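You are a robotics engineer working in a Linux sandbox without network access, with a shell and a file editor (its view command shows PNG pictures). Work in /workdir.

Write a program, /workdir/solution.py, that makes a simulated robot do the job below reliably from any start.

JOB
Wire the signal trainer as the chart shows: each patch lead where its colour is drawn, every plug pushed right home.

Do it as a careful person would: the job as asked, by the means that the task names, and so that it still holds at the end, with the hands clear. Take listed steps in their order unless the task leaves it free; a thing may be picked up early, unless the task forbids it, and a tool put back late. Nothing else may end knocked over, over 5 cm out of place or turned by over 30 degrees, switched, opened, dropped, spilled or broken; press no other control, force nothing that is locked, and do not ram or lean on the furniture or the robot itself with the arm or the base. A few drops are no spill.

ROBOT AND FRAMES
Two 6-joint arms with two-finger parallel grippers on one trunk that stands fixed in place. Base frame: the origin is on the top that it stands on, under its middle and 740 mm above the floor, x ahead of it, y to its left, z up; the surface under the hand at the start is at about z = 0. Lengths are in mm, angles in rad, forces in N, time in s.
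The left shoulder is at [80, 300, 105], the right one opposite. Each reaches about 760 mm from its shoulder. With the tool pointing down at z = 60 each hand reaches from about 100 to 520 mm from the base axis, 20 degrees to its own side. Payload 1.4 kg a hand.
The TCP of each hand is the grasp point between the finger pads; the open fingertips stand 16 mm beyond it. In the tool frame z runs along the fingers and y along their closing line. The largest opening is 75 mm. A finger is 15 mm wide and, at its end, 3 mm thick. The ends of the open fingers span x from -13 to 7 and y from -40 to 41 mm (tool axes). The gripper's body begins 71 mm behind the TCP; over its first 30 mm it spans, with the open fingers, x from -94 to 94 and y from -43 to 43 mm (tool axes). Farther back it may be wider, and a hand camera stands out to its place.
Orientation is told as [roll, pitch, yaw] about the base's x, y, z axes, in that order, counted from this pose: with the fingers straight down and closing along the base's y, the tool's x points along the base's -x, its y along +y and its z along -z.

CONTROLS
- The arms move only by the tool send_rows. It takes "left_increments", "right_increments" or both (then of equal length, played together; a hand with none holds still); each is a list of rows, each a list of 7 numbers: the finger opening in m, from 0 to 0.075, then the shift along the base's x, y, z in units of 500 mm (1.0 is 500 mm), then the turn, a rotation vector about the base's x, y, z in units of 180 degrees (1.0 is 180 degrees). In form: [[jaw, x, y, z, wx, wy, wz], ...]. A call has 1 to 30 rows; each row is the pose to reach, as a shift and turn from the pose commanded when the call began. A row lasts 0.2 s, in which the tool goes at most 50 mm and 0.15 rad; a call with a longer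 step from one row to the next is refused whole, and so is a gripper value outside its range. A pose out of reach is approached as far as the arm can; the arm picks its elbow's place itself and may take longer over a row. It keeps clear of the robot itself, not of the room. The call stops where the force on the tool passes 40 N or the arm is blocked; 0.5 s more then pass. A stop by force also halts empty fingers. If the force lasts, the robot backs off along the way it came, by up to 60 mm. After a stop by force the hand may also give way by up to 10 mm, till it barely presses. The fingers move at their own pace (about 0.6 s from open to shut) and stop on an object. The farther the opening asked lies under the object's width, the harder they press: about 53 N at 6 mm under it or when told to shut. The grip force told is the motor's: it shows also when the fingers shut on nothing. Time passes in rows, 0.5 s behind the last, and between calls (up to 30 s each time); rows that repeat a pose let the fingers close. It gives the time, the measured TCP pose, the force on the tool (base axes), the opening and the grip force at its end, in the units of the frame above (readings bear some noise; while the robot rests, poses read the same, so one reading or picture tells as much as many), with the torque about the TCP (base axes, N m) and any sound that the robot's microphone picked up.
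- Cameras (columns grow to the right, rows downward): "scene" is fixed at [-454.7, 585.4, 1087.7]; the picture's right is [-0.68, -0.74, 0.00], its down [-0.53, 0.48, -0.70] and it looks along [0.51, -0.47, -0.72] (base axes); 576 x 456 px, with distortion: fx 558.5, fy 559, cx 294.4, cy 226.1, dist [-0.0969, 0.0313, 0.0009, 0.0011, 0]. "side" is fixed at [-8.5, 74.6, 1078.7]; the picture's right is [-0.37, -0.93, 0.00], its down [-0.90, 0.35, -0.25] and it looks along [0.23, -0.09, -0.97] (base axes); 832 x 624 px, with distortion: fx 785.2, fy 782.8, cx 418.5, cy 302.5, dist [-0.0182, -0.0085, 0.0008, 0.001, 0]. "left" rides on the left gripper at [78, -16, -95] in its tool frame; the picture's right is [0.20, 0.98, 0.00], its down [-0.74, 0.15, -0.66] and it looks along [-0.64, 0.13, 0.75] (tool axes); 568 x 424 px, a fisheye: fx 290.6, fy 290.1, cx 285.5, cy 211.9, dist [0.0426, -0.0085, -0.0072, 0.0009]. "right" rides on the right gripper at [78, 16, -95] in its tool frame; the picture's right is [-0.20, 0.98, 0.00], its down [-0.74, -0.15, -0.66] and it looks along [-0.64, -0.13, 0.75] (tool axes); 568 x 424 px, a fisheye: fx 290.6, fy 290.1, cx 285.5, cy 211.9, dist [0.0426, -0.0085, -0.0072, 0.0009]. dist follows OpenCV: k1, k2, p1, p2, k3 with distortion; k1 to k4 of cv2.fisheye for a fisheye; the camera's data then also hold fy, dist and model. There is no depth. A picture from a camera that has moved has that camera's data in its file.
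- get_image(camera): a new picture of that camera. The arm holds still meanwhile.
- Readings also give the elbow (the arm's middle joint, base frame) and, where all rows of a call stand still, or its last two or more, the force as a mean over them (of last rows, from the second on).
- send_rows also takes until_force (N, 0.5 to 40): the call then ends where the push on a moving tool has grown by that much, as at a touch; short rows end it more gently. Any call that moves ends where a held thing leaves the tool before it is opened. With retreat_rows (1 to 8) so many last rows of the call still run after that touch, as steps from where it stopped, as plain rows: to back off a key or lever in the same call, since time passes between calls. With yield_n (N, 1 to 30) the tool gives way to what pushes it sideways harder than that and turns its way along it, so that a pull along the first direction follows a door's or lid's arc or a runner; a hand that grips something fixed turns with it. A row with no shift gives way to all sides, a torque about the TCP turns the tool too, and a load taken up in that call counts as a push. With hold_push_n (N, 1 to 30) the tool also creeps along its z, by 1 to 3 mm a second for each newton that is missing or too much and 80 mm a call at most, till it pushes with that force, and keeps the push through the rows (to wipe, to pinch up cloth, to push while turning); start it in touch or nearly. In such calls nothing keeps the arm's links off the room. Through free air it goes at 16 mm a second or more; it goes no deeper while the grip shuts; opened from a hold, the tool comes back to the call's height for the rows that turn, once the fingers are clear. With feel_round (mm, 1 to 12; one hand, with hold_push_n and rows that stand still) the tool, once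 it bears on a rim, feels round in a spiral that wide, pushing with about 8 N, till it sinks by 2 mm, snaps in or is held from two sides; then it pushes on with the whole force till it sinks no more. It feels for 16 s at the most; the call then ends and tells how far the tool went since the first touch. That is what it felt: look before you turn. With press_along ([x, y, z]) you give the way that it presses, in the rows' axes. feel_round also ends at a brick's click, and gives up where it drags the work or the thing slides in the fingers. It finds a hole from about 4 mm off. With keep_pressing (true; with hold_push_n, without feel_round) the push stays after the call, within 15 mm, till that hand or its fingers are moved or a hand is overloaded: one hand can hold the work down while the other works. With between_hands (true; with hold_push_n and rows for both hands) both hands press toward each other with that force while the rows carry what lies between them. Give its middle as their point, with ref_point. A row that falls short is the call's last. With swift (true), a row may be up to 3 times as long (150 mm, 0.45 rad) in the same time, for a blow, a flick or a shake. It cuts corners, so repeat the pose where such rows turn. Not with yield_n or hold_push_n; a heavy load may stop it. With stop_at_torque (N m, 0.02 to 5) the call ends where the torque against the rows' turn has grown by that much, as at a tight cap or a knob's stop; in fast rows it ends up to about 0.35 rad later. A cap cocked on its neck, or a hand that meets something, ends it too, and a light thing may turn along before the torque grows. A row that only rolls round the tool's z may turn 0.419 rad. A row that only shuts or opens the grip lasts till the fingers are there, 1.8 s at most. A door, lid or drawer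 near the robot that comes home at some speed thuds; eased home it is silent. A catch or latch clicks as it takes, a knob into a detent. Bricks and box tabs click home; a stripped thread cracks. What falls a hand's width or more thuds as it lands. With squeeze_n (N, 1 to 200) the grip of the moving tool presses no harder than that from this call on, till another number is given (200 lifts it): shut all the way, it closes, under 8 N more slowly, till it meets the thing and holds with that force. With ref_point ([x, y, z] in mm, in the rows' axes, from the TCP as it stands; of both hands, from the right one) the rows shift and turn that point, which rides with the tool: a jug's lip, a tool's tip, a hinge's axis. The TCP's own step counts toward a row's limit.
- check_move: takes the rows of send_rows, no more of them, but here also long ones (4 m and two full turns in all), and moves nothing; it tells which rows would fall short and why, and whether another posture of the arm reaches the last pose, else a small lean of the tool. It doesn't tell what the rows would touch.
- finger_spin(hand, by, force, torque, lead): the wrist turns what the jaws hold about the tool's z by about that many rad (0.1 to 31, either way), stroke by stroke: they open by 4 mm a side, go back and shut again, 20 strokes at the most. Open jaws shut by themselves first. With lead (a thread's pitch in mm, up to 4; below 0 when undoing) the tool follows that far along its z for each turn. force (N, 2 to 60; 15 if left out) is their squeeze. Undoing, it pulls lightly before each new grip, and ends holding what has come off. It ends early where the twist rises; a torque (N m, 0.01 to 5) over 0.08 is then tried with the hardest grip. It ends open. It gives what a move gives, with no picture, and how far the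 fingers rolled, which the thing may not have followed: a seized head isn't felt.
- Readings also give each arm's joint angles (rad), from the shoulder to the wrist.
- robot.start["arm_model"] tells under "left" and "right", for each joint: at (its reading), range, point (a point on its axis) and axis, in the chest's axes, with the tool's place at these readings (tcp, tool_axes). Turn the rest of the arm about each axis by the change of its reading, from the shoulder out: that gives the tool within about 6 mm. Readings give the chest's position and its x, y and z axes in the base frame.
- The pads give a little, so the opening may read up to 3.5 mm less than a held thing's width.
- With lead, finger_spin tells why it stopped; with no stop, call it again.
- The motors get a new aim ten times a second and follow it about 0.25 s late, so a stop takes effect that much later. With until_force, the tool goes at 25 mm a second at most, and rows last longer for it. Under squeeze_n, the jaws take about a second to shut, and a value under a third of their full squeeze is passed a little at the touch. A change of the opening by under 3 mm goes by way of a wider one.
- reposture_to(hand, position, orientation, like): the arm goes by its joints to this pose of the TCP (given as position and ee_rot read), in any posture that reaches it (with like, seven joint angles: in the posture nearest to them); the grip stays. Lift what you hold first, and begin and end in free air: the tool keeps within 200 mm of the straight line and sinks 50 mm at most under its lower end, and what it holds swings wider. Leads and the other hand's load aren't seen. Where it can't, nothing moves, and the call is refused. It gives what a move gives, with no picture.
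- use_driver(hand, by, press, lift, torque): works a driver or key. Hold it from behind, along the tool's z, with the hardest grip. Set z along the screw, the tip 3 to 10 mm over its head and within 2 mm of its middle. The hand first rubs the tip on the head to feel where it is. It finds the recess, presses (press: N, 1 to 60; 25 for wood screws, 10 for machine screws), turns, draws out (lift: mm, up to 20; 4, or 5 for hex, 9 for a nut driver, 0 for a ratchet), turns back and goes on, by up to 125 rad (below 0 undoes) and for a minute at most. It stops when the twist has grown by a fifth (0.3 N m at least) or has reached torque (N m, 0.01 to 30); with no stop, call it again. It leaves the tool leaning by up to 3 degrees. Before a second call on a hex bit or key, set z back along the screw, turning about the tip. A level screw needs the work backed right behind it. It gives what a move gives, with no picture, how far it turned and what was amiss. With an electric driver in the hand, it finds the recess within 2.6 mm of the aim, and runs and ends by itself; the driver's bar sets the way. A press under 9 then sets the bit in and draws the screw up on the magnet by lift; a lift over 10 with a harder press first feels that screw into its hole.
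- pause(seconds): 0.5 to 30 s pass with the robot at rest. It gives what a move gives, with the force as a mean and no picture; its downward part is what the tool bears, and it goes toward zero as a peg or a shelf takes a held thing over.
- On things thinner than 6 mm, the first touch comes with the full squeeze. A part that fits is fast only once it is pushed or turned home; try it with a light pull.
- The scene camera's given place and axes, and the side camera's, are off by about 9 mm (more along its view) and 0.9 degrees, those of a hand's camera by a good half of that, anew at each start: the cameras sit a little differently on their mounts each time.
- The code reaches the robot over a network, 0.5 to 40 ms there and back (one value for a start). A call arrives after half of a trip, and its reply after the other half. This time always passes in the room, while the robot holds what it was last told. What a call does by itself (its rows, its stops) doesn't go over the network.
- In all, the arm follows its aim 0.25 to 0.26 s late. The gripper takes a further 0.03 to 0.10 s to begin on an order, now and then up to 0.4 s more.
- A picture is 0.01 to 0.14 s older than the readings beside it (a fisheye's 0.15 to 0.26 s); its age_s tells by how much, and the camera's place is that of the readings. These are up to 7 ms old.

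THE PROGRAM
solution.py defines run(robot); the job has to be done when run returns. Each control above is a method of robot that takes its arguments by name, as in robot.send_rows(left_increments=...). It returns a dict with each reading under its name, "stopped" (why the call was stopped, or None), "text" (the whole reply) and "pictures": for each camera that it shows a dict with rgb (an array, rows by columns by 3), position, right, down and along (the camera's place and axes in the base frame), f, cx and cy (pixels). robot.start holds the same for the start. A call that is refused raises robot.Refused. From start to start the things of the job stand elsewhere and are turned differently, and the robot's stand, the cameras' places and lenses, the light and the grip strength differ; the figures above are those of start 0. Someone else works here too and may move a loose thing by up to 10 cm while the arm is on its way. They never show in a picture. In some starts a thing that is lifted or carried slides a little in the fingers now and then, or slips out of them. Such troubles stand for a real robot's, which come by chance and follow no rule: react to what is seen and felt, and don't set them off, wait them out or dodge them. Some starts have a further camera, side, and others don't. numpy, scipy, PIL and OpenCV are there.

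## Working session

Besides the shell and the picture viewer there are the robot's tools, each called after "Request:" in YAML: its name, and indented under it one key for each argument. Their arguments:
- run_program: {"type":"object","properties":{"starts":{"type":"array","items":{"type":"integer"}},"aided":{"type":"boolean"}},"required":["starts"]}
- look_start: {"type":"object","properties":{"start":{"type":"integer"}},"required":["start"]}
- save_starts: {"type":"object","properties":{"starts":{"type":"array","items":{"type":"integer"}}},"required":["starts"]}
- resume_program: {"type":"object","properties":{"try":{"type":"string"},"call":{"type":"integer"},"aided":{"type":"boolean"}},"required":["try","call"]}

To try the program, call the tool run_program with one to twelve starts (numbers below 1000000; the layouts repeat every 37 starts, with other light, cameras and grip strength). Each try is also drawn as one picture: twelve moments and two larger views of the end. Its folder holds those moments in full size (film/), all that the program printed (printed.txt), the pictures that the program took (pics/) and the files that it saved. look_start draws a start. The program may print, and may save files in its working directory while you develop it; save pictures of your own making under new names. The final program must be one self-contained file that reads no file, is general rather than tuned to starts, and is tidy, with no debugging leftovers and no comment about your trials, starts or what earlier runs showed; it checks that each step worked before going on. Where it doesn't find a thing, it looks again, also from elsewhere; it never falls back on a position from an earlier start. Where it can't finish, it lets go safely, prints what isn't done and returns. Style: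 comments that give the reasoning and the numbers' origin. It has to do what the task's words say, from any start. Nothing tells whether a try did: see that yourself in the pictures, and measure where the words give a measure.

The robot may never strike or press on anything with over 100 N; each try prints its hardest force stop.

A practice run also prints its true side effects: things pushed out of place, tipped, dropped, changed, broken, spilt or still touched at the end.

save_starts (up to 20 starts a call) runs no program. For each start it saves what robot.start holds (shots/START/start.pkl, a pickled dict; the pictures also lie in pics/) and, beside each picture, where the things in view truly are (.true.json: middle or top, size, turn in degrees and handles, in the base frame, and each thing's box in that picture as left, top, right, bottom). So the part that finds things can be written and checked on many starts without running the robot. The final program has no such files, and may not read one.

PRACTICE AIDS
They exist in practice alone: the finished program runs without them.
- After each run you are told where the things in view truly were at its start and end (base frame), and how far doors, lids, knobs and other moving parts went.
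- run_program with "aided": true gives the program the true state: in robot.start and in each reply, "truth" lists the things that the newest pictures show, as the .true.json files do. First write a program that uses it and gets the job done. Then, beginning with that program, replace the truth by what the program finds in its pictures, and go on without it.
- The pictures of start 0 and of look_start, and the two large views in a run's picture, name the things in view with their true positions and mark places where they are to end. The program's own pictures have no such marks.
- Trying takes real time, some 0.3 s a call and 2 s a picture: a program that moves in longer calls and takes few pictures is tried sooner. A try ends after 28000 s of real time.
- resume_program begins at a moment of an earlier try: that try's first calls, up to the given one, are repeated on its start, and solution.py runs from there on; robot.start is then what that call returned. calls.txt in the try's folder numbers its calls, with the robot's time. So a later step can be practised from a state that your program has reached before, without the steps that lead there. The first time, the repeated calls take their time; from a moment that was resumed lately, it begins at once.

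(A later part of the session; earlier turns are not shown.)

```bash
cd /workdir; cat src/a_geom.py src/b_arm.py
```

```text
import cv2
import numpy as np
from scipy import ndimage
from scipy.optimize import least_squares
from scipy.spatial.transform import Rotation

UP = np.array([0., 0., 1.])
DOWN = np.diag([-1., 1., -1.])      # tool axes at roll = pitch = yaw = 0
DEG = np.pi / 180


# ---------------------------------------------------------------- geometry

def turn(axis, angle):
    """Rotation matrices about base axis 0, 1 or 2, for any array of angles."""
    angle = np.asarray(angle, float)
    i, j = (axis + 1) % 3, (axis + 2) % 3
    R = np.zeros(angle.shape + (3, 3))
    R[..., axis, axis] = 1
    R[..., i, i] = R[..., j, j] = np.cos(angle)
    R[..., j, i] = np.sin(angle)
    R[..., i, j] = -np.sin(angle)
    return R


def exp_rot(v):
    return Rotation.from_rotvec(v).as_matrix()


def log_rot(R):
    return Rotation.from_matrix(R).as_rotvec()


def inv(R):
    return np.swapaxes(R, -1, -2)


def apply(R, v):
    return (R @ np.asarray(v, float)[..., None])[..., 0]


def vec(*parts):
    return np.stack(np.broadcast_arrays(*parts), -1).astype(float)


def norm(v):
    return np.linalg.norm(v, axis=-1)


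def unit(v):
    return v / (norm(v)[..., None] + 1e-12)


def heading(angle):
    return vec(np.cos(angle), np.sin(angle), 0)


def bearing(v):
    return np.arctan2(v[..., 1], v[..., 0])


def wrap(angle):
    return (angle + np.pi) % (2 * np.pi) - np.pi


def combos(*axes):
    """Every combination of the given values, as one flat array for each axis."""
    return [a.ravel() for a in np.meshgrid(*axes, indexing='ij')]


def tool_axes(side, tilt):
    """Tool with its camera side toward the bearing `side`; tilt > 0 lifts that side."""
    return turn(2, np.asarray(side) + np.pi) @ turn(1, tilt) @ DOWN


class Kinematics:
    """Closed-form model of an arm: a yaw joint, three parallel pitch joints, two wrist joints."""
    USED = [0, 1, 3, 4, 5, 6]           # the third of the seven listed joints is fixed

    def __init__(self, start, hand):
        model, chest = start['arm_model'][hand], np.array(start['chest position'])
        at, self.range, points, axes = (np.array(model[k], float)[self.USED]
                                        for k in ('at', 'range', 'point', 'axis'))
        self.range[0] = np.sort(self.range[0] * np.sign(axes[0, 2]))    # the left yaw reads mirrored
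        # Turn the model to the posture with the upper arm upright and the tool straight down.
        chain = np.vstack([points, model['tcp']]) + chest
        change = np.array([0, 0, 1, 1, 1, 0]) * np.pi / 2 - at
        for i in range(5, -1, -1):
            chain[i + 1:] = (chain[i + 1:] - chain[i]) @ exp_rot(unit(axes[i]) * change[i]).T + chain[i]
        self.base = chain[0] * [1, 1, 0]
        wrist = vec(chain[5, 0], self.base[1], chain[4, 2])
        self.wrist = DOWN @ (wrist - chain[6])
        # Links in the arm's plane, as complex numbers (outward + i * up).
        self.links = np.diff(np.vstack([self.base, chain[1:4], wrist]) @ [1, 0, 1j])

    def plane(self, q):
        pitch = np.cumsum(q[..., :4] * [0, 1, 1, 1], -1) - np.array([0, 0, .5, 1]) * np.pi
        return np.cumsum(self.links * np.exp(-1j * pitch), -1), pitch[..., 3]

    def joints(self, q):
        """Places of shoulder, elbow, wrist pitch joint and wrist centre."""
        c = self.plane(q)[0]
        return self.base + c.real[..., None] * heading(q[..., :1]) + c.imag[..., None] * UP

    def forward(self, q):
        R = (turn(2, q[..., 0]) @ turn(1, self.plane(q)[1]) @ turn(0, np.pi / 2 - q[..., 4])
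             @ turn(2, -q[..., 5]) @ DOWN)
        return self.joints(q)[..., 3, :] - R @ self.wrist, R

    def inverse(self, p, R):
        w = p + R @ self.wrist - self.base
        yaw = bearing(w)
        M = turn(2, -yaw) @ R @ DOWN
        pitch = np.arctan2(M[..., 0, 2], M[..., 2, 2])
        shoulder, upper, fore, last = self.links
        c = np.hypot(w[..., 0], w[..., 1]) + 1j * w[..., 2] - shoulder - last * np.exp(-1j * pitch)
        bend = np.arccos(np.clip((abs(c) ** 2 - abs(upper) ** 2 - abs(fore) ** 2)
                                 / (2 * abs(upper * fore)), -1, 1))
        lean = np.angle((abs(upper) + abs(fore) * np.exp(-1j * bend)) * upper / c)
        elbow = bend + np.angle(fore / upper) + np.pi / 2
        return vec(yaw, lean, elbow, pitch + np.pi - lean - elbow,
                   np.pi / 2 + np.arcsin(np.clip(M[..., 1, 2], -1, 1)),
                   -np.arctan2(M[..., 1, 0], M[..., 1, 1]))

    def margin(self, q):
        """Distance (rad) to the nearest joint limit; a nearly stretched arm counts as one."""
        room = np.minimum(q - self.range[:, 0], self.range[:, 1] - q).min(-1)
        return np.minimum(room, q[..., 2] - .6)

    def jacobian(self, q, point):
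        """Motion (m/rad) of a point of the tool for each joint."""
        p, R = self.forward(q + 1e-4 * np.eye(7, 6))
        moved = p + R @ point
        return (moved[:6] - moved[6]).T * 10

    def gravity(self, q):
        """Rough weight torques (N m), from lumped masses (kg) along a light arm."""
        def energy(q):
            z = self.plane(q)[0].imag
            p, R = self.forward(q)
            return (z @ [.75, 1.25, .95, .4] + .7 * (p + R @ [-40, 0, -110])[..., 2]) * 9.81e-3
        e = energy(q[..., None, :] + 1e-4 * np.eye(7, 6))
        return (e[..., 6:] - e[..., :6]) / 1e-4


class View:
    """A picture with its lens and its place; the columns of R are right, down and along."""

    def __init__(self, picture, t=None, R=None):
        self.picture, self.rgb = picture, picture['rgb']
        self.t = np.array(picture['position'], float) if t is None else t
        self.R = R if R is not None else Rotation.from_matrix(
            np.array([picture[k] for k in ('right', 'down', 'along')]).T).as_matrix()
        self.focal = np.array([picture['f'], picture.get('fy', picture['f'])])
        self.centre = np.array([picture['cx'], picture['cy']])
        self.dist = np.array(picture.get('dist', np.zeros(5)), float)
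        self.fisheye = picture.get('model') == 'fisheye'

    def at(self, t, R):
        return View(self.picture, t, R)

    def within(self, t, R):
        """The same view, told in the frame that stands at (t, R)."""
        return self.at(R.T @ (self.t - t), R.T @ self.R)

    def lens(self, c):
        """Pixels of points in camera axes; points far outside the lens's field land off the picture."""
        x, y, z = c[..., 0], c[..., 1], c[..., 2]
        r = np.hypot(x, y) + 1e-9
        angle = np.arctan2(r, z)
        if self.fisheye:
            gain = angle * np.polyval(np.r_[self.dist[3::-1], 1], angle * angle) / r
            flat = np.where((angle < 1.25)[..., None], c[..., :2] * gain[..., None], 9)
        else:
            k1, k2, p1, p2, k3 = self.dist
            x, y = x / np.maximum(z, 1), y / np.maximum(z, 1)
            r2 = x * x + y * y
            gain = 1 + r2 * (k1 + r2 * (k2 + r2 * k3))
            flat = np.where((angle < .85)[..., None],
                            vec(x * gain + 2 * p1 * x * y + p2 * (r2 + 2 * x * x),
                                y * gain + 2 * p2 * x * y + p1 * (r2 + 2 * y * y)), 9)
        return flat * self.focal + self.centre

    def project(self, points):
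        return self.lens((points - self.t) @ self.R)

    def ray(self, uv):
        flat = (np.asarray(uv, float) - self.centre) / self.focal
        if self.fisheye:
            angle = r = norm(flat)
            for _ in range(8):
                angle = r / np.polyval(np.r_[self.dist[3::-1], 1], np.minimum(angle, 1.25) ** 2)
            c = np.concatenate([unit(flat) * np.sin(angle)[..., None], np.cos(angle)[..., None]], -1)
        else:
            flat = cv2.undistortPoints(flat.reshape(-1, 1, 2), np.eye(3), self.dist).reshape(flat.shape)
            c = unit(vec(flat[..., 0], flat[..., 1], 1))
        return c @ self.R.T

    def on_plane(self, uv, z):
        ray = self.ray(uv)
        return self.t + ray * (z - self.t[2]) / ray[..., 2:]


def sample(image, uv):
    """Bilinear values of an image at any array of pixels; 0 outside."""
    flat = uv.reshape(-1, 2).astype(np.float32)
    n = len(flat)
    flat = np.pad(flat, ((0, -n % 1024), (0, 0))).reshape(-1, 1024, 2)
    values = cv2.remap(image, flat, None, cv2.INTER_LINEAR)
    return values.reshape((-1,) + image.shape[2:])[:n].reshape(uv.shape[:-1] + image.shape[2:])


def grid(x0, x1, y0, y1, step, z=0.):
    return vec(np.arange(x0, x1, step)[:, None], np.arange(y0, y1, step), z)


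# ---------------------------------------------------------------- one arm

STIFFNESS = np.array([80., 80., 80., 10., 10., 10.])        # of the joint servos, N m/rad
PLAY = np.array([9., 15., 15., 14., 14., 12.]) * 1e-3       # friction torque over stiffness, rad
# What is calibrated, as (usual value, spread): joint zeros (rad), sag under weight (rad/N m),
# backlash of the gears (rad), the camera's shift (mm) and turn (rad) on its mount, and the
# lean of the arm's base (rad).
USUAL, SPREAD = np.array(
    [(0, .015), (0, .01), (0, .01), (0, .035), (0, .035), (0, .035)]
    + [(0, 1e-9), (.0005, .001), (.0005, .001), (.004, .004), (0, .003), (0, 1e-9)]
    + [(.0025, .002), (.0005, .001), (.0005, .001), (.0005, .001), (.001, .002), (.001, .002)]
    + [(0, 5)] * 3 + [(0, .007)] * 3 + [(0, .006)] * 2).T


class Arm:
    """Moves one arm in calibrated coordinates.

    A joint stays put until its aim is PLAY ahead of it, so every aim is given that lead in
    the direction in which the joint has to go. `lag` is the aim's present lead.
    """

    def __init__(self, robot, hand):
        self.robot, self.hand = robot, hand
        self.kin = Kinematics(robot.start, hand)
        self.errors = USUAL.copy()
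        self.lag = np.zeros(6)
        self.jaw = robot.start[hand + '_width']
        self.white = np.ones(3)
        self.mount = View(robot.start['pictures'][hand]).within(*self.read_pose(robot.start))
        self.note(robot.start)

    def read_pose(self, reply):
        return (np.array(reply[self.hand + '_position'], float),
                Rotation.from_euler('xyz', reply[self.hand + '_ee_rot']).as_matrix() @ DOWN)

    def note(self, reply):
        self.reply = reply
        self.q = self.kin.inverse(*self.read_pose(reply))
        self.width = reply[self.hand + '_width']
        self.force = np.array(reply[self.hand + '_force'])

    def bend(self, q, lag=0., errors=None):
        """True joint angles less the motors' angles."""
        errors = self.errors if errors is None else errors
        return errors[:6] + errors[6:12] * self.kin.gravity(q) - errors[12:18] * np.clip(lag / PLAY, -1, 1)

    def place(self, q, lag=0., errors=None):
        """Where the tool truly is at the motor angles q."""
        errors = self.errors if errors is None else errors
        p, R = self.kin.forward(q + self.bend(q, lag, errors))
        lean = exp_rot(np.r_[errors[24:], 0])
        return (p - self.kin.base) @ lean.T + self.kin.base, lean @ R

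    @property
    def pose(self):
        return self.place(self.q, self.lag)

    def solve(self, p, R, lag=0.):
        lean = exp_rot(np.r_[self.errors[24:], 0])
        q = self.kin.inverse((p - self.kin.base) @ lean + self.kin.base, lean.T @ R)
        return q - self.bend(q - self.errors[:6], lag)

    def camera(self, errors=None):
        """The camera's calibrated place in the tool frame."""
        errors = self.errors if errors is None else errors
        return self.mount.t + errors[18:21], exp_rot(errors[21:24]) @ self.mount.R

    def view(self, picture, q, lag):
        (p, R), (t, M) = self.place(q, lag), self.camera()
        view = View(picture, p + R @ t, R @ M)
        view.arm, view.q, view.lag, view.width = self, q, lag, self.width
        return view

    def look(self):
        picture = self.robot.get_image(camera=self.hand)['pictures'][self.hand]
        return self.view(picture, self.q.copy(), self.lag.copy())

    def send(self, aims, hold=1, touching=False, **options):
        """Plays joint aims as rows; returns why the call was stopped, or None."""
        before, aims = self.q, np.array([self.q + self.lag, *aims, *[aims[-1]] * hold])
        p, R = self.kin.forward(aims)
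        rows = np.c_[np.full(len(aims) - 1, self.jaw / 1000), (p[1:] - p[0]) / 500,
                     log_rot(R[1:] @ R[0].T) / np.pi]
        self.note(self.robot.send_rows(**{self.hand + '_increments': rows.tolist()}, **options))
        self.lag = aims[-1] - self.q
        if self.reply['stopped']:
            self.lag = np.zeros(6)          # a stop sets the aim to where the arm is
        elif not touching:
            # A joint that has travelled trails by its whole play, whatever was believed before.
            last = aims[-1] - aims[-2 - hold]
            travelled = (abs(self.q - before) > .02) & (abs(last) > .004)
            self.lag = np.where(travelled, PLAY * np.sign(last), np.clip(self.lag, -PLAY, PLAY))
        return self.reply['stopped']

    def play(self, aims, step=35., hold=1, **options):
        """Sends aims in rows of at most `step` mm and 0.11 rad, in as many calls as it takes."""
        for _ in range(12):
            rows, last = [], self.q + self.lag
            for aim in aims:
                p, R = self.kin.forward(np.linspace(last, aim, 9))
                n = int(8 * max(norm(np.diff(p, axis=0)).max() / step,
                                norm(log_rot(R[1:] @ inv(R[:-1]))).max() / .11)) + 1
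                rows += list(np.linspace(last, aim, n + 1)[1:])
                last = aim
            if len(rows) + hold <= 30:
                return self.send(rows, hold=hold, **options)
            if self.send(rows[:25], hold=0, **options):
                return self.reply['stopped']
            aims = rows[25:]
        return 'the arm does not follow'

    def follow(self, path, **options):
        """Takes the joints through the given motor angles."""
        q, lag, aims = self.q, self.lag, []
        for goal in path:
            moves = abs(goal - q) > .0015
            q, lag = np.where(moves, goal, q), np.where(moves, PLAY * np.sign(goal - q), lag)
            aims.append(q + lag)
        return self.play(aims, **options)

    def straight(self, p, R=None, pitch=12.):
        """Motor angles along the straight way to a pose."""
        p0, R0 = self.pose
        w = np.zeros(3) if R is None else log_rot(R @ R0.T)
        part = np.linspace(0, 1, int(max(norm(p - p0) / pitch, norm(w) / .09)) + 2)[1:, None]
        return self.solve(p0 + part * (p - p0), exp_rot(part * w) @ R0, self.lag)

    def glide(self, p, R=None, **options):
        return self.follow(self.straight(p, R), **options)

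    def pushing(self, p, R, force, point):
        """The aim at which the soft joints hold a pose while the tool's `point` exerts `force`."""
        q = self.solve(p, R)
        return q + self.kin.jacobian(q, point).T @ force / STIFFNESS

    def grip(self, opening, **options):
        self.jaw = opening
        return self.send([self.q + self.lag], hold=0, touching=True, **options)
```

```bash
cd /workdir; cat src/c_panel.py src/d_plug.py
```

```text
# ---------------------------------------------------------------- the trainer's panel

# The trainer's frame stands on the table under the middle of the controller's row of sockets,
# x toward the chart, y to the left. Its sizes were measured with the calibrated hand cameras.
TOP = 51.
CASE = np.array([[-129., -143.5, 0.], [38.5, 143.5, TOP]])
SOCKETS = np.array([[0, 122.5 - 35 * i, TOP] for i in range(8)]
                   + [[-66.9, y, TOP] for y in (114, 76, 19, -19, -76, -114)])
LABELS = ['24 V', 'IN 1', 'IN 2', 'OUT 1', 'OUT 2', 'OUT 3', 'COM 1', 'COM 2',
          'MOTOR +', 'MOTOR -', 'SENSOR +', 'SENSOR -', 'LAMP +', 'LAMP -']
COLLARS = 'rggyyykkrkrkrk'
COLLAR_RADIUS = 7.1
# How a collar darkens the white panel, as a direction in log RGB.
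COLLAR_TINTS = {'r': (.13, .7, .7), 'g': (.72, .36, .6), 'y': (.02, .2, .98), 'k': (.58, .58, .58)}


def collar_maps(plan, step):
    """For each collar colour, how much each spot of a plan view looks like such a socket."""
    plan = np.log(plan.astype(np.float32) + 12)
    n = int(13 / step) + 1
    x, y = np.mgrid[-n:n + 1, -n:n + 1] * step
    r, contrast = np.hypot(x, y), []
    for k in range(6):
        sector = np.cos(np.arctan2(y, x) - k * np.pi / 3) > .8
        inner, outer = sector & (r > 2.9) & (r < 6.7), sector & (r > 9.3) & (r < 12.5)
        contrast.append(cv2.filter2D(plan, -1, outer / outer.sum() - inner / inner.sum()))
    contrast = np.array(contrast)
    all_round = np.clip(np.sort(contrast[..., 2], 0)[:3].mean(0) / .45, 0, 1)
    tint = unit(np.median(contrast, 0))
    return {k: (all_round * np.clip(1 - norm(tint - v) / .55, 0, 1)).astype(np.float32)
            for k, v in COLLAR_TINTS.items()}


def search_panel(view, area, step, yaws):
    """Best (score, x, y, yaw) of the socket pattern within area = (x0, x1, y0, y1)."""
    spots = grid(*area, step, TOP)
    maps = {k: cv2.dilate(m, np.ones((int(6 / step),) * 2))
            for k, m in collar_maps(sample(view.rgb, view.project(spots)), step).items()}
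    best = (0., 0., 0., 0.)
    for yaw in yaws:
        shifts = np.round(SOCKETS @ turn(2, yaw).T / step).astype(int)
        total = sum(np.roll(maps[k], -s[:2], (0, 1)) for s, k in zip(shifts, COLLARS))
        i = np.unravel_index(cv2.blur(total, (3, 3)).argmax(), total.shape)
        best = max(best, (total[i], *spots[i][:2], yaw))
    return best


def resect(view, points, pixels, scale, shift=25., twist=.08):
    """The view moved so that the points fall on the pixels; errors over `scale` px count less."""
    def moved(x):
        return view.at(view.t + x[:3] * shift, exp_rot(x[3:] * twist) @ view.R)

    def misfit(x):
        e = moved(x).project(points) - pixels
        size = norm(e)[:, None] / scale + 1e-9
        return np.r_[(e * np.sqrt(np.log1p(size * size)) / size).ravel() * 2 / scale, x]
    return moved(least_squares(misfit, np.zeros(6)).x)


def collar_centres(view, span):
    """Pixels of the collars whose rims are found within `span` mm of where `view` expects them."""
    out = heading(np.arange(32) * np.pi / 16)
    radii = COLLAR_RADIUS + np.arange(-span - 1, span + 1.01, .25)
    blue = sample(view.rgb[..., 2].astype(np.float32),
                  view.project(SOCKETS[:, None, None] + out[:, None] * radii[:, None]))
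    slope = 4 * ndimage.gaussian_filter1d(np.log(blue + 40), 1.6, order=1, mode='nearest')[..., 4:-4]
    peak = slope.argmax(2)
    inner = np.clip(peak, 1, slope.shape[2] - 2)
    a, b, c = (np.take_along_axis(slope, (inner + j)[..., None], 2)[..., 0] for j in (-1, 0, 1))
    rim = radii[4:-4][inner] + .25 * np.clip(.5 * (a - c) / (a - 2 * b + c - 1e-9), -1, 1) - COLLAR_RADIUS
    model, found = out + UP, {}
    for i, seen in enumerate((peak == inner) & (b > .1)):
        weight = seen * 1.
        for scale in (1.5, 1, .6, .4, .3):
            x = np.linalg.lstsq(np.vstack([model * weight[:, None], UP]), np.r_[rim[i] * weight, 0], rcond=None)[0]
            weight = seen / (1 + ((rim[i] - model @ x) / scale) ** 2)
        if (seen & (abs(rim[i] - model @ x) < .4)).sum() >= 20 and abs(x[2]) < .9:
            found[i] = view.project(SOCKETS[i] + x * [1, 1, 0])
    return found


def find_collars(view, reach):
    """Socket numbers and pixels, from a view (in the trainer's frame) up to `reach` mm off."""
    score, x, y, yaw = search_panel(view, (-100 - reach, 30 + reach, -150 - reach, 150 + reach), 1.,
                                    np.arange(-8, 8.1, 2) * DEG)
    if score < 2:
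        return {}
    view = view.within(vec(x, y, 0), turn(2, yaw))
    spots = grid(-95, 30, -150, 150, 1., TOP)
    maps, found = collar_maps(sample(view.rgb, view.project(spots)), 1.), {}
    for i, k in enumerate(COLLARS):
        near = maps[k] * (norm(spots - SOCKETS[i]) < 12)
        if near.max() > .25:
            found[i] = view.project(spots[near > .9 * near.max()].mean(0))
    for scale, span in ((4., 3), (.7, 2)):
        if len(found) >= 4:
            view = resect(view, SOCKETS[list(found)], np.array(list(found.values())), scale)
            found = collar_centres(view, span)
    return {i: uv for i, uv in found.items() if norm(view.project(SOCKETS[i]) - uv) < 1.}


# ---------------------------------------------------------------- seeing plugs

# A plug's frame lies in the middle of its square body, x toward the pin's tip.
HALF_BODY = np.array([13., 6., 6.])
ROUNDING = 1.5
TIP = 30.
# Shares of red, green and blue under white balance, and how far from them a pixel may lie.
HUES = {'red': ((.66, .18, .16), .36), 'yellow': ((.485, .40, .115), .26),
        'blue': ((.175, .29, .535), .22), 'green': ((.215, .49, .295), .16),
        'white': ((.333, .333, .333), .055), 'black': ((.333, .333, .333), .11)}
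TABLE_HUE = np.array([.30, .366, .334])


def smooth(image, sigma):
    return cv2.GaussianBlur(image, (0, 0), sigma)


def ramp(x, zero, one):
    return np.clip((x - zero) / (one - zero), 0, 1)


def colour_layers(view, colour):
    """Layers: how well a pixel fits a lead's colour, then its shade and two hue measures."""
    rgb = smooth(view.rgb.astype(np.float32), .6) / view.arm.white.astype(np.float32) + 1.5
    hue, shade = rgb / rgb.sum(-1, keepdims=True), np.log(rgb.mean(-1))
    centre, reach = HUES[colour]
    fits = ramp(norm(hue - centre), reach, .3 * reach)
    if colour in ('white', 'black'):
        # Shade is judged against the table nearby, which evens out shadows and exposure.
        table = (norm(hue - TABLE_HUE) < .022)[::4, ::4].astype(np.float32)
        usual = (shade[::4, ::4] * table).sum() / table.sum() if table.sum() > 200 else np.percentile(shade, 85) - .5
        level = (smooth(shade[::4, ::4] * table, 5) + .02 * usual) / (smooth(table, 5) + .02)
        above = shade - cv2.resize(level, shade.shape[::-1])
        fits = fits * (ramp(above, -.25, .2) if colour == 'white' else ramp(above, -.25, -.75))
    return np.dstack([fits, shade / .4, (hue[..., 1] - hue[..., 0]) / .066,
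                      (hue[..., 1] - hue[..., 2]) / .1]).astype(np.float32)


def plug_axes(x):
    """x: middle (3), bearing of the pin, its dip, roll about it."""
    return turn(2, x[..., 3]) @ turn(1, x[..., 4]) @ turn(0, x[..., 5])


def plug_fit(view, layers, middle, axes, blur):
    """(support, length) of the outlines of plugs at many poses: support / length is 1 at best.

    The outline of the body and the sleeve behind it must part the lead's colour from other
    colours; the bare pin must differ from what lies beside it and beyond its tip.
    """
    ray = unit(middle - view.t)[:, None]
    edges = inv(axes)
    across = np.cross(ray, edges)
    seen, across = norm(across), unit(across)
    corner = (np.sign(across @ axes) * (1 - np.eye(3)) * (HALF_BODY - ROUNDING)) @ edges + ROUNDING * across
    which = [0] * 5 + [1, 1, 2, 2]
    along = edges[:, which] * np.array([-10, -5, 0, 5, 10, -3.3, 3.3, -3.3, 3.3])[:, None]
    axis, side = edges[:, :1], across[:, :1]
    along = np.concatenate([along, axis * np.array([-16., -19.5, -25.])[:, None]], 1)
    rim = np.concatenate([corner[:, which], side * np.array([3.7, 2.8, 1.8])[:, None]], 1)
    out = across[:, which + [0] * 3]
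    depth = np.minimum(blur, np.r_[[9.] * 9, 3.7, 2.8, 1.8])[:, None]
    points = [along + s * (rim + d * out) for s in (1, -1) for d in (-depth, blur)]
    fits = sample(layers, view.project(middle[:, None] + np.array(points)))[..., 0]
    weight = seen[:, which + [0] * 3] * np.r_[[5.] * 9, 3, 3, 3]
    support = ((fits[0] - fits[1] + fits[2] - fits[3]) * weight).sum(1)

    onward = np.cross(side, ray)
    pin = axis * np.array([19., 22.5, 26., TIP - 1])[:, None]
    pin[:, 3:] -= onward * (blur - .6)
    beyond = axis * (TIP - 1) + onward * (blur + 1)
    points = np.concatenate([pin - .7 * side, pin + .7 * side, pin - (2.5 + blur) * side,
                             pin + (2.5 + blur) * side, beyond], 1)
    f = sample(layers, view.project(middle[:, None] + points))[..., 1:]
    f, beyond = f[:, :16].reshape(-1, 4, 4, 3), f[:, 16]

    def differs(a, b):
        return np.tanh(norm(a - b))
    stands_out = (np.minimum(differs(f[:, :2], f[:, 2:3]), differs(f[:, :2], f[:, 3:])).mean(1)
                  * ramp(norm(f[:, :2, :, 1:]).mean(1), 2., 1.))
    ends = np.minimum(differs(beyond, f[:, 2, 3]), differs(beyond, f[:, 3, 3]))
    support += stands_out @ [6., 6., 6., 12.] - 12 * ends
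    return support, 2 * weight.sum(1) + 30


def optimise(score, x, spread, rounds=14, size=240):
    """Cross-entropy search; score(population, blur) is asked with ever sharper outlines."""
    random = np.random.default_rng(0)
    shape = np.diag(spread)
    for blur in np.geomspace(2.5, .7, rounds):
        population = x + random.standard_normal((size, len(x))) @ shape
        best = population[np.argsort(-score(population, blur))[:size // 8]]
        cov = .7 * (best - x).T @ (best - x) / len(best) + .3 * shape.T @ shape
        x, shape = best.mean(0), np.linalg.cholesky(cov + 1e-12 * np.eye(len(x))).T
    return x


def fit_plug(sights, x, spread, trust):
    """Refines a plug's pose x in (view, layers) pairs; `trust` is how far x may plausibly be off.

    Returns the pose and how well it fits each view.
    """
    def fits(population, blur):
        return np.array([plug_fit(v, layers, population[:, :3], plug_axes(population), blur)
                         for v, layers in sights])

    def score(population, blur):
        support, length = np.swapaxes(fits(population, blur), 0, 1)
        return (support - .3 * length).sum(0) - 2 * (((population - x) / trust) ** 2).sum(1)
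    best = optimise(score, x, spread)
    support, length = fits(best[None], 1.5)[..., 0].T
    return best, support / length


def plug_blobs(view, layers, area, z):
    """Middles and bearings of plug-sized patches of the colour, supposing that they lie at z."""
    spots = grid(*area, 1., z)
    mask = (sample(layers, view.project(spots))[..., 0] > .5) & (unit(view.t - spots)[..., 2] > .45)
    disc = cv2.getStructuringElement(cv2.MORPH_ELLIPSE, (9, 9))
    mask = cv2.morphologyEx(cv2.morphologyEx(mask.astype(np.uint8), cv2.MORPH_CLOSE, np.ones((2, 2))),
                            cv2.MORPH_OPEN, disc)
    labels, blobs = ndimage.label(mask)[0], []
    for i, box in enumerate(ndimage.find_objects(labels)):
        points = spots[box][labels[box] == i + 1]
        if 150 < len(points) < 1600:
            blobs.append((points.mean(0), bearing(np.linalg.eigh(np.cov(points.T))[1][:, 2])))
    return blobs
```

```bash
cd /workdir; cat src/e_bench.py src/f_chart.py
```

```text
# ---------------------------------------------------------------- what the hands must keep clear of

KNOBS = np.array([[-100., 95.], [-100., 0.], [-100., -95.]])    # motor, sensor and lamp, 25 mm high
CHART_LEAN, CHART_HALF_WIDTH, CHART_HEIGHT = 30 * DEG, 212., 270.
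PAD = np.array([1., 0., 11.])       # middle of the fingertips' pads, in the tool frame
GRIP_BACK = 2.                      # the pads take the body this far behind its middle
PIN = TIP - HALF_BODY[0]


def finger_shape(opening):
    """One finger as measured from pictures: (level, front to rear, inner and outer face, xyz)."""
    z, part = np.linspace(16, -58, 8)[:, None], np.linspace(0, 1, 4)
    up = (16 - z) / 74
    x = 7 + part * (np.interp(-z, [-16, 35, 58], [-5, -48, -96]) - 7)
    outer = opening / 2 + 3 + (1 - part) * 24 * up ** 1.5 + part * 10 * up
    return np.stack([vec(x, opening / 2, z), vec(x, outer, z)], 2)


def hand_spheres(opening, camera):
    """The hand as spheres (x, y, z, radius); their margin grows with the distance from the fingertips."""
    finger = finger_shape(opening)[:, :, 1].reshape(-1, 3)
    spheres = [(x, side * y, z, (16 - z) / 11) for x, y, z in finger for side in (1, -1)]
    spheres += [(x, y, z, 14) for x in (-88, -44, 0) for y in (-38, 0, 38) for z in (-72, -95)]
    spheres += [(-44, 0, -130, 40), (*camera + [4, 0, -5], 25)]
    spheres += [(x, camera[1] * x / 80, -101, 12) for x in (25, 45, 65)]
    return np.array(spheres)


def open_sight(view, margin=7):
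    """1 where a hand camera's picture shows the room, 0 where it shows the hand or the lens's rim."""
    lens, hidden = view.at(*view.arm.camera()), np.zeros(view.rgb.shape[:2], np.uint8)
    for side in (1, -1):
        uv = lens.project(finger_shape(view.width) * [1, side, 1])
        for level in range(7):
            cv2.fillConvexPoly(hidden, cv2.convexHull(uv[level:level + 2].reshape(-1, 2).astype(np.int32)), 1)
    rail = lens.project(vec(7, np.linspace(-70, 70, 9), -65))
    cv2.fillPoly(hidden, [np.vstack([rail, rail[::-1] + [0, 300]]).astype(np.int32)], 1)
    hidden[norm(np.indices(hidden.shape).T - view.centre[::-1]).T > 1.07 * view.focal[0]] = 1
    return 1 - cv2.dilate(hidden, np.ones((2 * margin + 1,) * 2)).astype(np.float32)


def box_distance(points, low, high):
    over = np.maximum(low - points, points - high)
    return norm(np.maximum(over, 0)) + np.minimum(over.max(-1), 0)


def post_distance(points, xy, radius, top):
    return np.maximum(norm(points[..., :2] - xy) - radius, points[..., 2] - top)


class Bench:
    """Where the trainer, the chart and the table's edges are, and which sockets are filled."""

    def __init__(self, arms):
        self.arms = arms
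        self.t, self.yaw = np.zeros(3), 0.
        self.chart = None               # foot of the chart's face: (middle, yaw)
        self.edges = np.zeros((0, 3))   # walls may stand at the table's edges: (nx, ny, offset)
        self.seated = {}

    @property
    def R(self):
        return turn(2, self.yaw)

    def local(self, points):
        return (points - self.t) @ self.R

    def world(self, points):
        return points @ self.R.T + self.t

    def clearance(self, points):
        """Distance of points from everything but the table top."""
        local = self.local(points)
        gaps = [box_distance(local, *CASE), post_distance(points, (0, 0), 55, 2000)]    # camera pole
        gaps += [post_distance(local, xy, 12, TOP + 25) for xy in KNOBS]
        gaps += [post_distance(local, SOCKETS[i, :2], 8, TOP + 38) for i in self.seated]
        for arm in self.arms:
            gaps += [post_distance(points, arm.kin.base[:2], 50, 150),
                     box_distance(points - arm.kin.base, [-38, -102, -20], [38, 102, 15])]
        if self.chart is None:          # until it is found, it may stand anywhere behind the trainer
            behind, half_width = local - [55, 0, 0], 330
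        else:
            behind, half_width = (points - self.chart[0]) @ turn(2, self.chart[1]), CHART_HALF_WIDTH
        gaps += [behind @ [-np.cos(CHART_LEAN), 0, np.sin(CHART_LEAN)]]
        gaps[-1] = np.maximum.reduce([gaps[-1], abs(behind[..., 1]) - half_width, behind[..., 2] - CHART_HEIGHT])
        gaps += [edge[2] - points[..., :2] @ edge[:2] for edge in self.edges]
        return np.minimum.reduce(gaps)

    def room(self, arm, q, opening, tips=True):
        """Least clearance of the hand at motor angles q; without `tips` these may touch the table."""
        spheres = hand_spheres(opening, arm.mount.t)
        q = q + arm.bend(q)
        (p, R), joints = arm.kin.forward(q), arm.kin.joints(q)
        points = p[..., None, :] + spheres[:, :3] @ inv(R)
        # The motor of the wrist's second joint stands out from the wrist centre.
        motor = apply(turn(2, q[..., 0]) @ turn(1, arm.kin.plane(q)[1]), [70, 0, 0])[..., None, :]
        points = np.concatenate([points, joints[..., 3:, :], joints[..., 3:, :] + motor], -2)
        radii = np.r_[spheres[:, 3], 42, 45]
        height = points[..., 2] + (0 if tips else np.r_[ramp(spheres[:, 2], -30, 0) * 20, 0, 0])
        shoulder, upper = joints[..., :1, :], joints[..., 1:2, :] - joints[..., :1, :]
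        along = np.clip(((points - shoulder) * upper).sum(-1) / (upper * upper).sum(-1), 0, 1)
        own_arm = norm(points - shoulder - along[..., None] * upper) - 45
        return (np.minimum.reduce([self.clearance(points), height, own_arm]) - radii).min(-1)

    def cost(self, arm, q, opening, wanted=10., tips=True):
        """Price of passing through the postures q (last axis but one): infinite if impossible."""
        margin = arm.kin.margin(q).min(-1)
        cost = np.full(margin.shape, np.inf)
        possible = margin > .035
        if possible.any():
            room = self.room(arm, q[possible], opening, tips).min(-1)
            cost[possible] = np.where(room < 0, np.inf, 2 * ramp(room, wanted, 0) ** 2
                                      + ramp(margin[possible], .2, .035) ** 2)
        return cost

    # ------------------------------------------------------------ choosing poses

    def viewpoints(self, arm, target, distances, lowest, tilts=(-40, -25, -10, 5, 15)):
        """Postures in which the target shows just ahead of the fingers, and their prices."""
        side, tilt, distance = combos(bearing(arm.kin.base - target) + np.arange(-100, 101, 20) * DEG,
                                      np.array(tilts) * DEG, distances)
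        R = tool_axes(side, tilt)
        p = target - apply(R, arm.mount.t + distance[:, None] * unit(vec(-.25, -arm.mount.t[1] / 200, 1)))
        q = arm.solve(p, R)
        cost = self.cost(arm, q[:, None], arm.jaw, wanted=40) + np.where(p[:, 2] < lowest, np.inf, 0)
        return q, cost + ramp(-tilt, -.2, .7) ** 2

    def grasps(self, arm, plug, opening):
        """Ways to take a plug, as (price, p, R, slant), cheapest first.

        The slant is the pin's angle from the fingers' direction toward the camera side. The
        hand leans over the plug's cable end, so that little turning is left to do.
        """
        way, lean, roll, skew = combos([1, -1], np.arange(-20, 41, 5) * DEG, np.arange(-20, 21, 10) * DEG,
                                       np.array([-15, 0, 15]) * DEG)
        R = turn(2, plug[3] + skew) @ turn(0, roll) @ tool_axes((way < 0) * np.pi, way * lean)
        p = plug[:3] - GRIP_BACK * plug_axes(plug)[:, 0] - R @ PAD
        slant = way * (np.pi / 2 - plug[4] - lean)
        q = arm.solve(p[:, None] + np.array([0, 30])[:, None] * UP, R[:, None])
        cost = (self.cost(arm, q, opening, tips=False) + ramp(abs(slant), 55 * DEG, 110 * DEG) * 5
                + .3 * (way < 0) + (roll / (13 * DEG)) ** 2 + (skew / (14 * DEG)) ** 2)
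        cost[lean > np.where(way > 0, 31, 41) * DEG] = np.inf       # the fingers' sloping edge limits this
        return [(cost[i], p[i], R[i], slant[i]) for i in np.argsort(cost) if cost[i] < np.inf]

    def pivots(self, arm, slant, goal, near):
        """Ways to turn a held plug from `slant` to `goal` against a wall of the trainer.

        Returns (price, point on the wall, direction of the push, camera side, first and last tilt).
        """
        walls = ([(x, s * CASE[1, 1], -s * np.pi / 2) for s in (1, -1) for x in np.linspace(-112, 22, 6)]
                 + [(CASE[0, 0], y, 0.) for y in np.linspace(-126, 126, 9)])
        wall, skew, first, last = combos(np.arange(len(walls)), np.array([-25, 0, 25]) * DEG,
                                         np.array([40, 50]) * DEG, np.array([70, 85, 100]) * DEG)
        x, y, push = np.array(walls)[wall].T
        point, push = self.world(vec(x, y, TOP - 10)), push + self.yaw + skew
        way = np.sign(slant - goal)
        side = push + (way < 0) * np.pi
        # `first` and `last` are the pin's least and greatest dip; the tool tilts only to keep to them.
        tilts = way * vec(np.minimum(np.pi / 2 - first - way * slant, 0), np.maximum(np.pi / 2 - last - way * goal, 0))
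        part = np.linspace(0, 1, 3)
        R = tool_axes(side[:, None], tilts[:, :1] + part * np.diff(tilts))
        slants = slant + part * (goal - slant)
        p = point[:, None] - apply(R, PAD + (TIP + GRIP_BACK) * vec(np.sin(slants), 0, np.cos(slants)))
        p[..., 2] += 3                  # the fingertips pass close by the edge
        cost = (self.cost(arm, arm.solve(p, R), 12) + norm(point - near) / 120 + abs(skew) * 1.5
                + abs(tilts).sum(1) * .5 + (first < 45 * DEG) * .3 + ramp(last, 80 * DEG, 100 * DEG) * .6)
        return [(cost[i], point[i], heading(push[i]), side[i], tilts[i])
                for i in np.argsort(cost)[:8] if cost[i] < np.inf]

    def insertions(self, arm, socket, slants):
        """Ways to hold a plug upright over a socket, as (price, camera side, slant), cheapest first."""
        hole = self.world(SOCKETS[socket])
        side, slant = combos(bearing(arm.kin.base - hole) + np.arange(-120, 121, 10) * DEG, slants)
        R = tool_axes(side, -slant)
        p = hole - R @ PAD + (TIP + GRIP_BACK) * UP
        q = arm.solve(p[:, None] + np.array([-PIN + 4, 25])[:, None] * UP, R[:, None])
        cost = self.cost(arm, q, 18, wanted=15) + ((slant - 17 * DEG) / (15 * DEG)) ** 2 + .1 * q[:, 0, 5] ** 2
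        return [(cost[i], side[i], slant[i]) for i in np.argsort(cost) if cost[i] < np.inf]


# ---------------------------------------------------------------- the chart

# The chart draws the panel 1.165 times its size, with the controller's row 227 mm up its face.
DOTS = SOCKETS[:, :2] * 1.165 + [227, 0]
# The chart's inks, as parts of the paper's brightness.
INKS = {'red': (.9, .25, .25), 'yellow': (1.1, .9, .27), 'blue': (.27, .45, .9),
        'green': (.23, .58, .33), 'white': (1.1, 1.1, 1.1), 'black': (.24, .24, .25)}


def on_chart(pose, spots):
    """Base-frame points of spots (up the face, to the left) for poses (x, y, yaw) of its foot."""
    face = vec(spots[..., 0] * np.sin(CHART_LEAN), spots[..., 1], spots[..., 0] * np.cos(CHART_LEAN))
    points = face.reshape(-1, 3) @ inv(turn(2, pose[..., 2])) + (pose * [1, 1, 0])[..., None, :]
    return points.reshape(pose.shape[:-1] + face.shape)


def circle(radius, n):
    return radius * heading((np.arange(n) + .5) * 2 * np.pi / n)[:, :2]


def find_chart(bench, views):
    """Pose of the chart's foot, from the pattern of its dots, and the mean contrast of these."""
    inks = [np.dstack([smooth(np.log(v.rgb.min(-1) + np.float32(10)), .8), v.sight]) for v in views]
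    spots = DOTS[:, None] + np.vstack([circle(5.5, 4), circle(12.5, 6)])

    def score(poses, blur=None):
        points, total, count = on_chart(poses, spots), 0., 0.
        for view, ink in zip(views, inks):
            values = sample(ink, view.project(points))
            seen = values[..., 1].min(-1) > .9
            paper = np.sort(values[..., 4:, 0])[..., 2]
            total += seen * np.clip(paper - values[..., :4, 0].max(-1), 0, .6)
            count += seen
        return (total / (count + .5)).mean(-1)
    x, y, yaw = combos(np.arange(40, 240, 5.), np.arange(-160, 161, 5.), np.arange(-16, 17, 4) * DEG)
    poses = bench.world(vec(x, y, 0)) + vec(0, 0, bench.yaw + yaw)
    pose = optimise(score, poses[score(poses).argmax()], [5, 5, 4 * DEG], rounds=8)
    return pose, score(pose[None])[0]


def read_chart(pose, views):
    """{colour: (socket, socket)} as drawn, or None unless every lead is plain to read."""
    step, corner = 1.5, np.array([120., -180.])
    points = on_chart(pose, grid(corner[0], 255, corner[1], 180, step)[..., :2])
    sheets = []
    for view in views:
        uv = view.project(points)
        sheet, seen = sample(view.rgb.astype(np.float32), uv), sample(view.sight, uv) > .9
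        paper = smooth(cv2.morphologyEx(smooth(sheet, 1), cv2.MORPH_CLOSE, np.ones((19, 19))), 3)
        sheets.append(np.ma.array(sheet / (paper + 1), mask=np.dstack([~seen] * 3)))
    sheet = np.ma.median(np.ma.stack(sheets), 0).filled(9).astype(np.float32)

    def colours(spots):
        return sample(sheet, ((spots - corner) / step)[..., ::-1])

    def match(spots, ink):
        return ramp(norm(colours(spots) - ink), .5, .2).mean(-1)
    if colours(DOTS[:, None] + circle(6, 6)).max() > 2:     # a dot shows in no view
        return None
    lines = DOTS[:, None, None] + np.linspace(.2, .8, 13)[:, None] * (DOTS - DOTS[:, None])[:, :, None]
    wiring = {}
    for colour, ink in INKS.items():
        # A plug fills its dot to the middle, where a free socket is drawn with a dark hole.
        dots = np.minimum(match(DOTS[:, None] + circle(1, 3), ink), match(DOTS[:, None] + circle(4.5, 6), ink))
        pairs = np.triu(np.minimum.outer(dots, dots) * (1 + match(lines, ink)), 1)
        second, best = np.argsort(pairs, None)[-2:]
        if pairs.flat[best] < .6 or pairs.flat[second] > .75 * pairs.flat[best]:
            return None
        wiring[colour] = tuple(int(i) for i in np.unravel_index(best, pairs.shape))
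    return wiring if len({i for pair in wiring.values() for i in pair}) == 2 * len(wiring) else None
```

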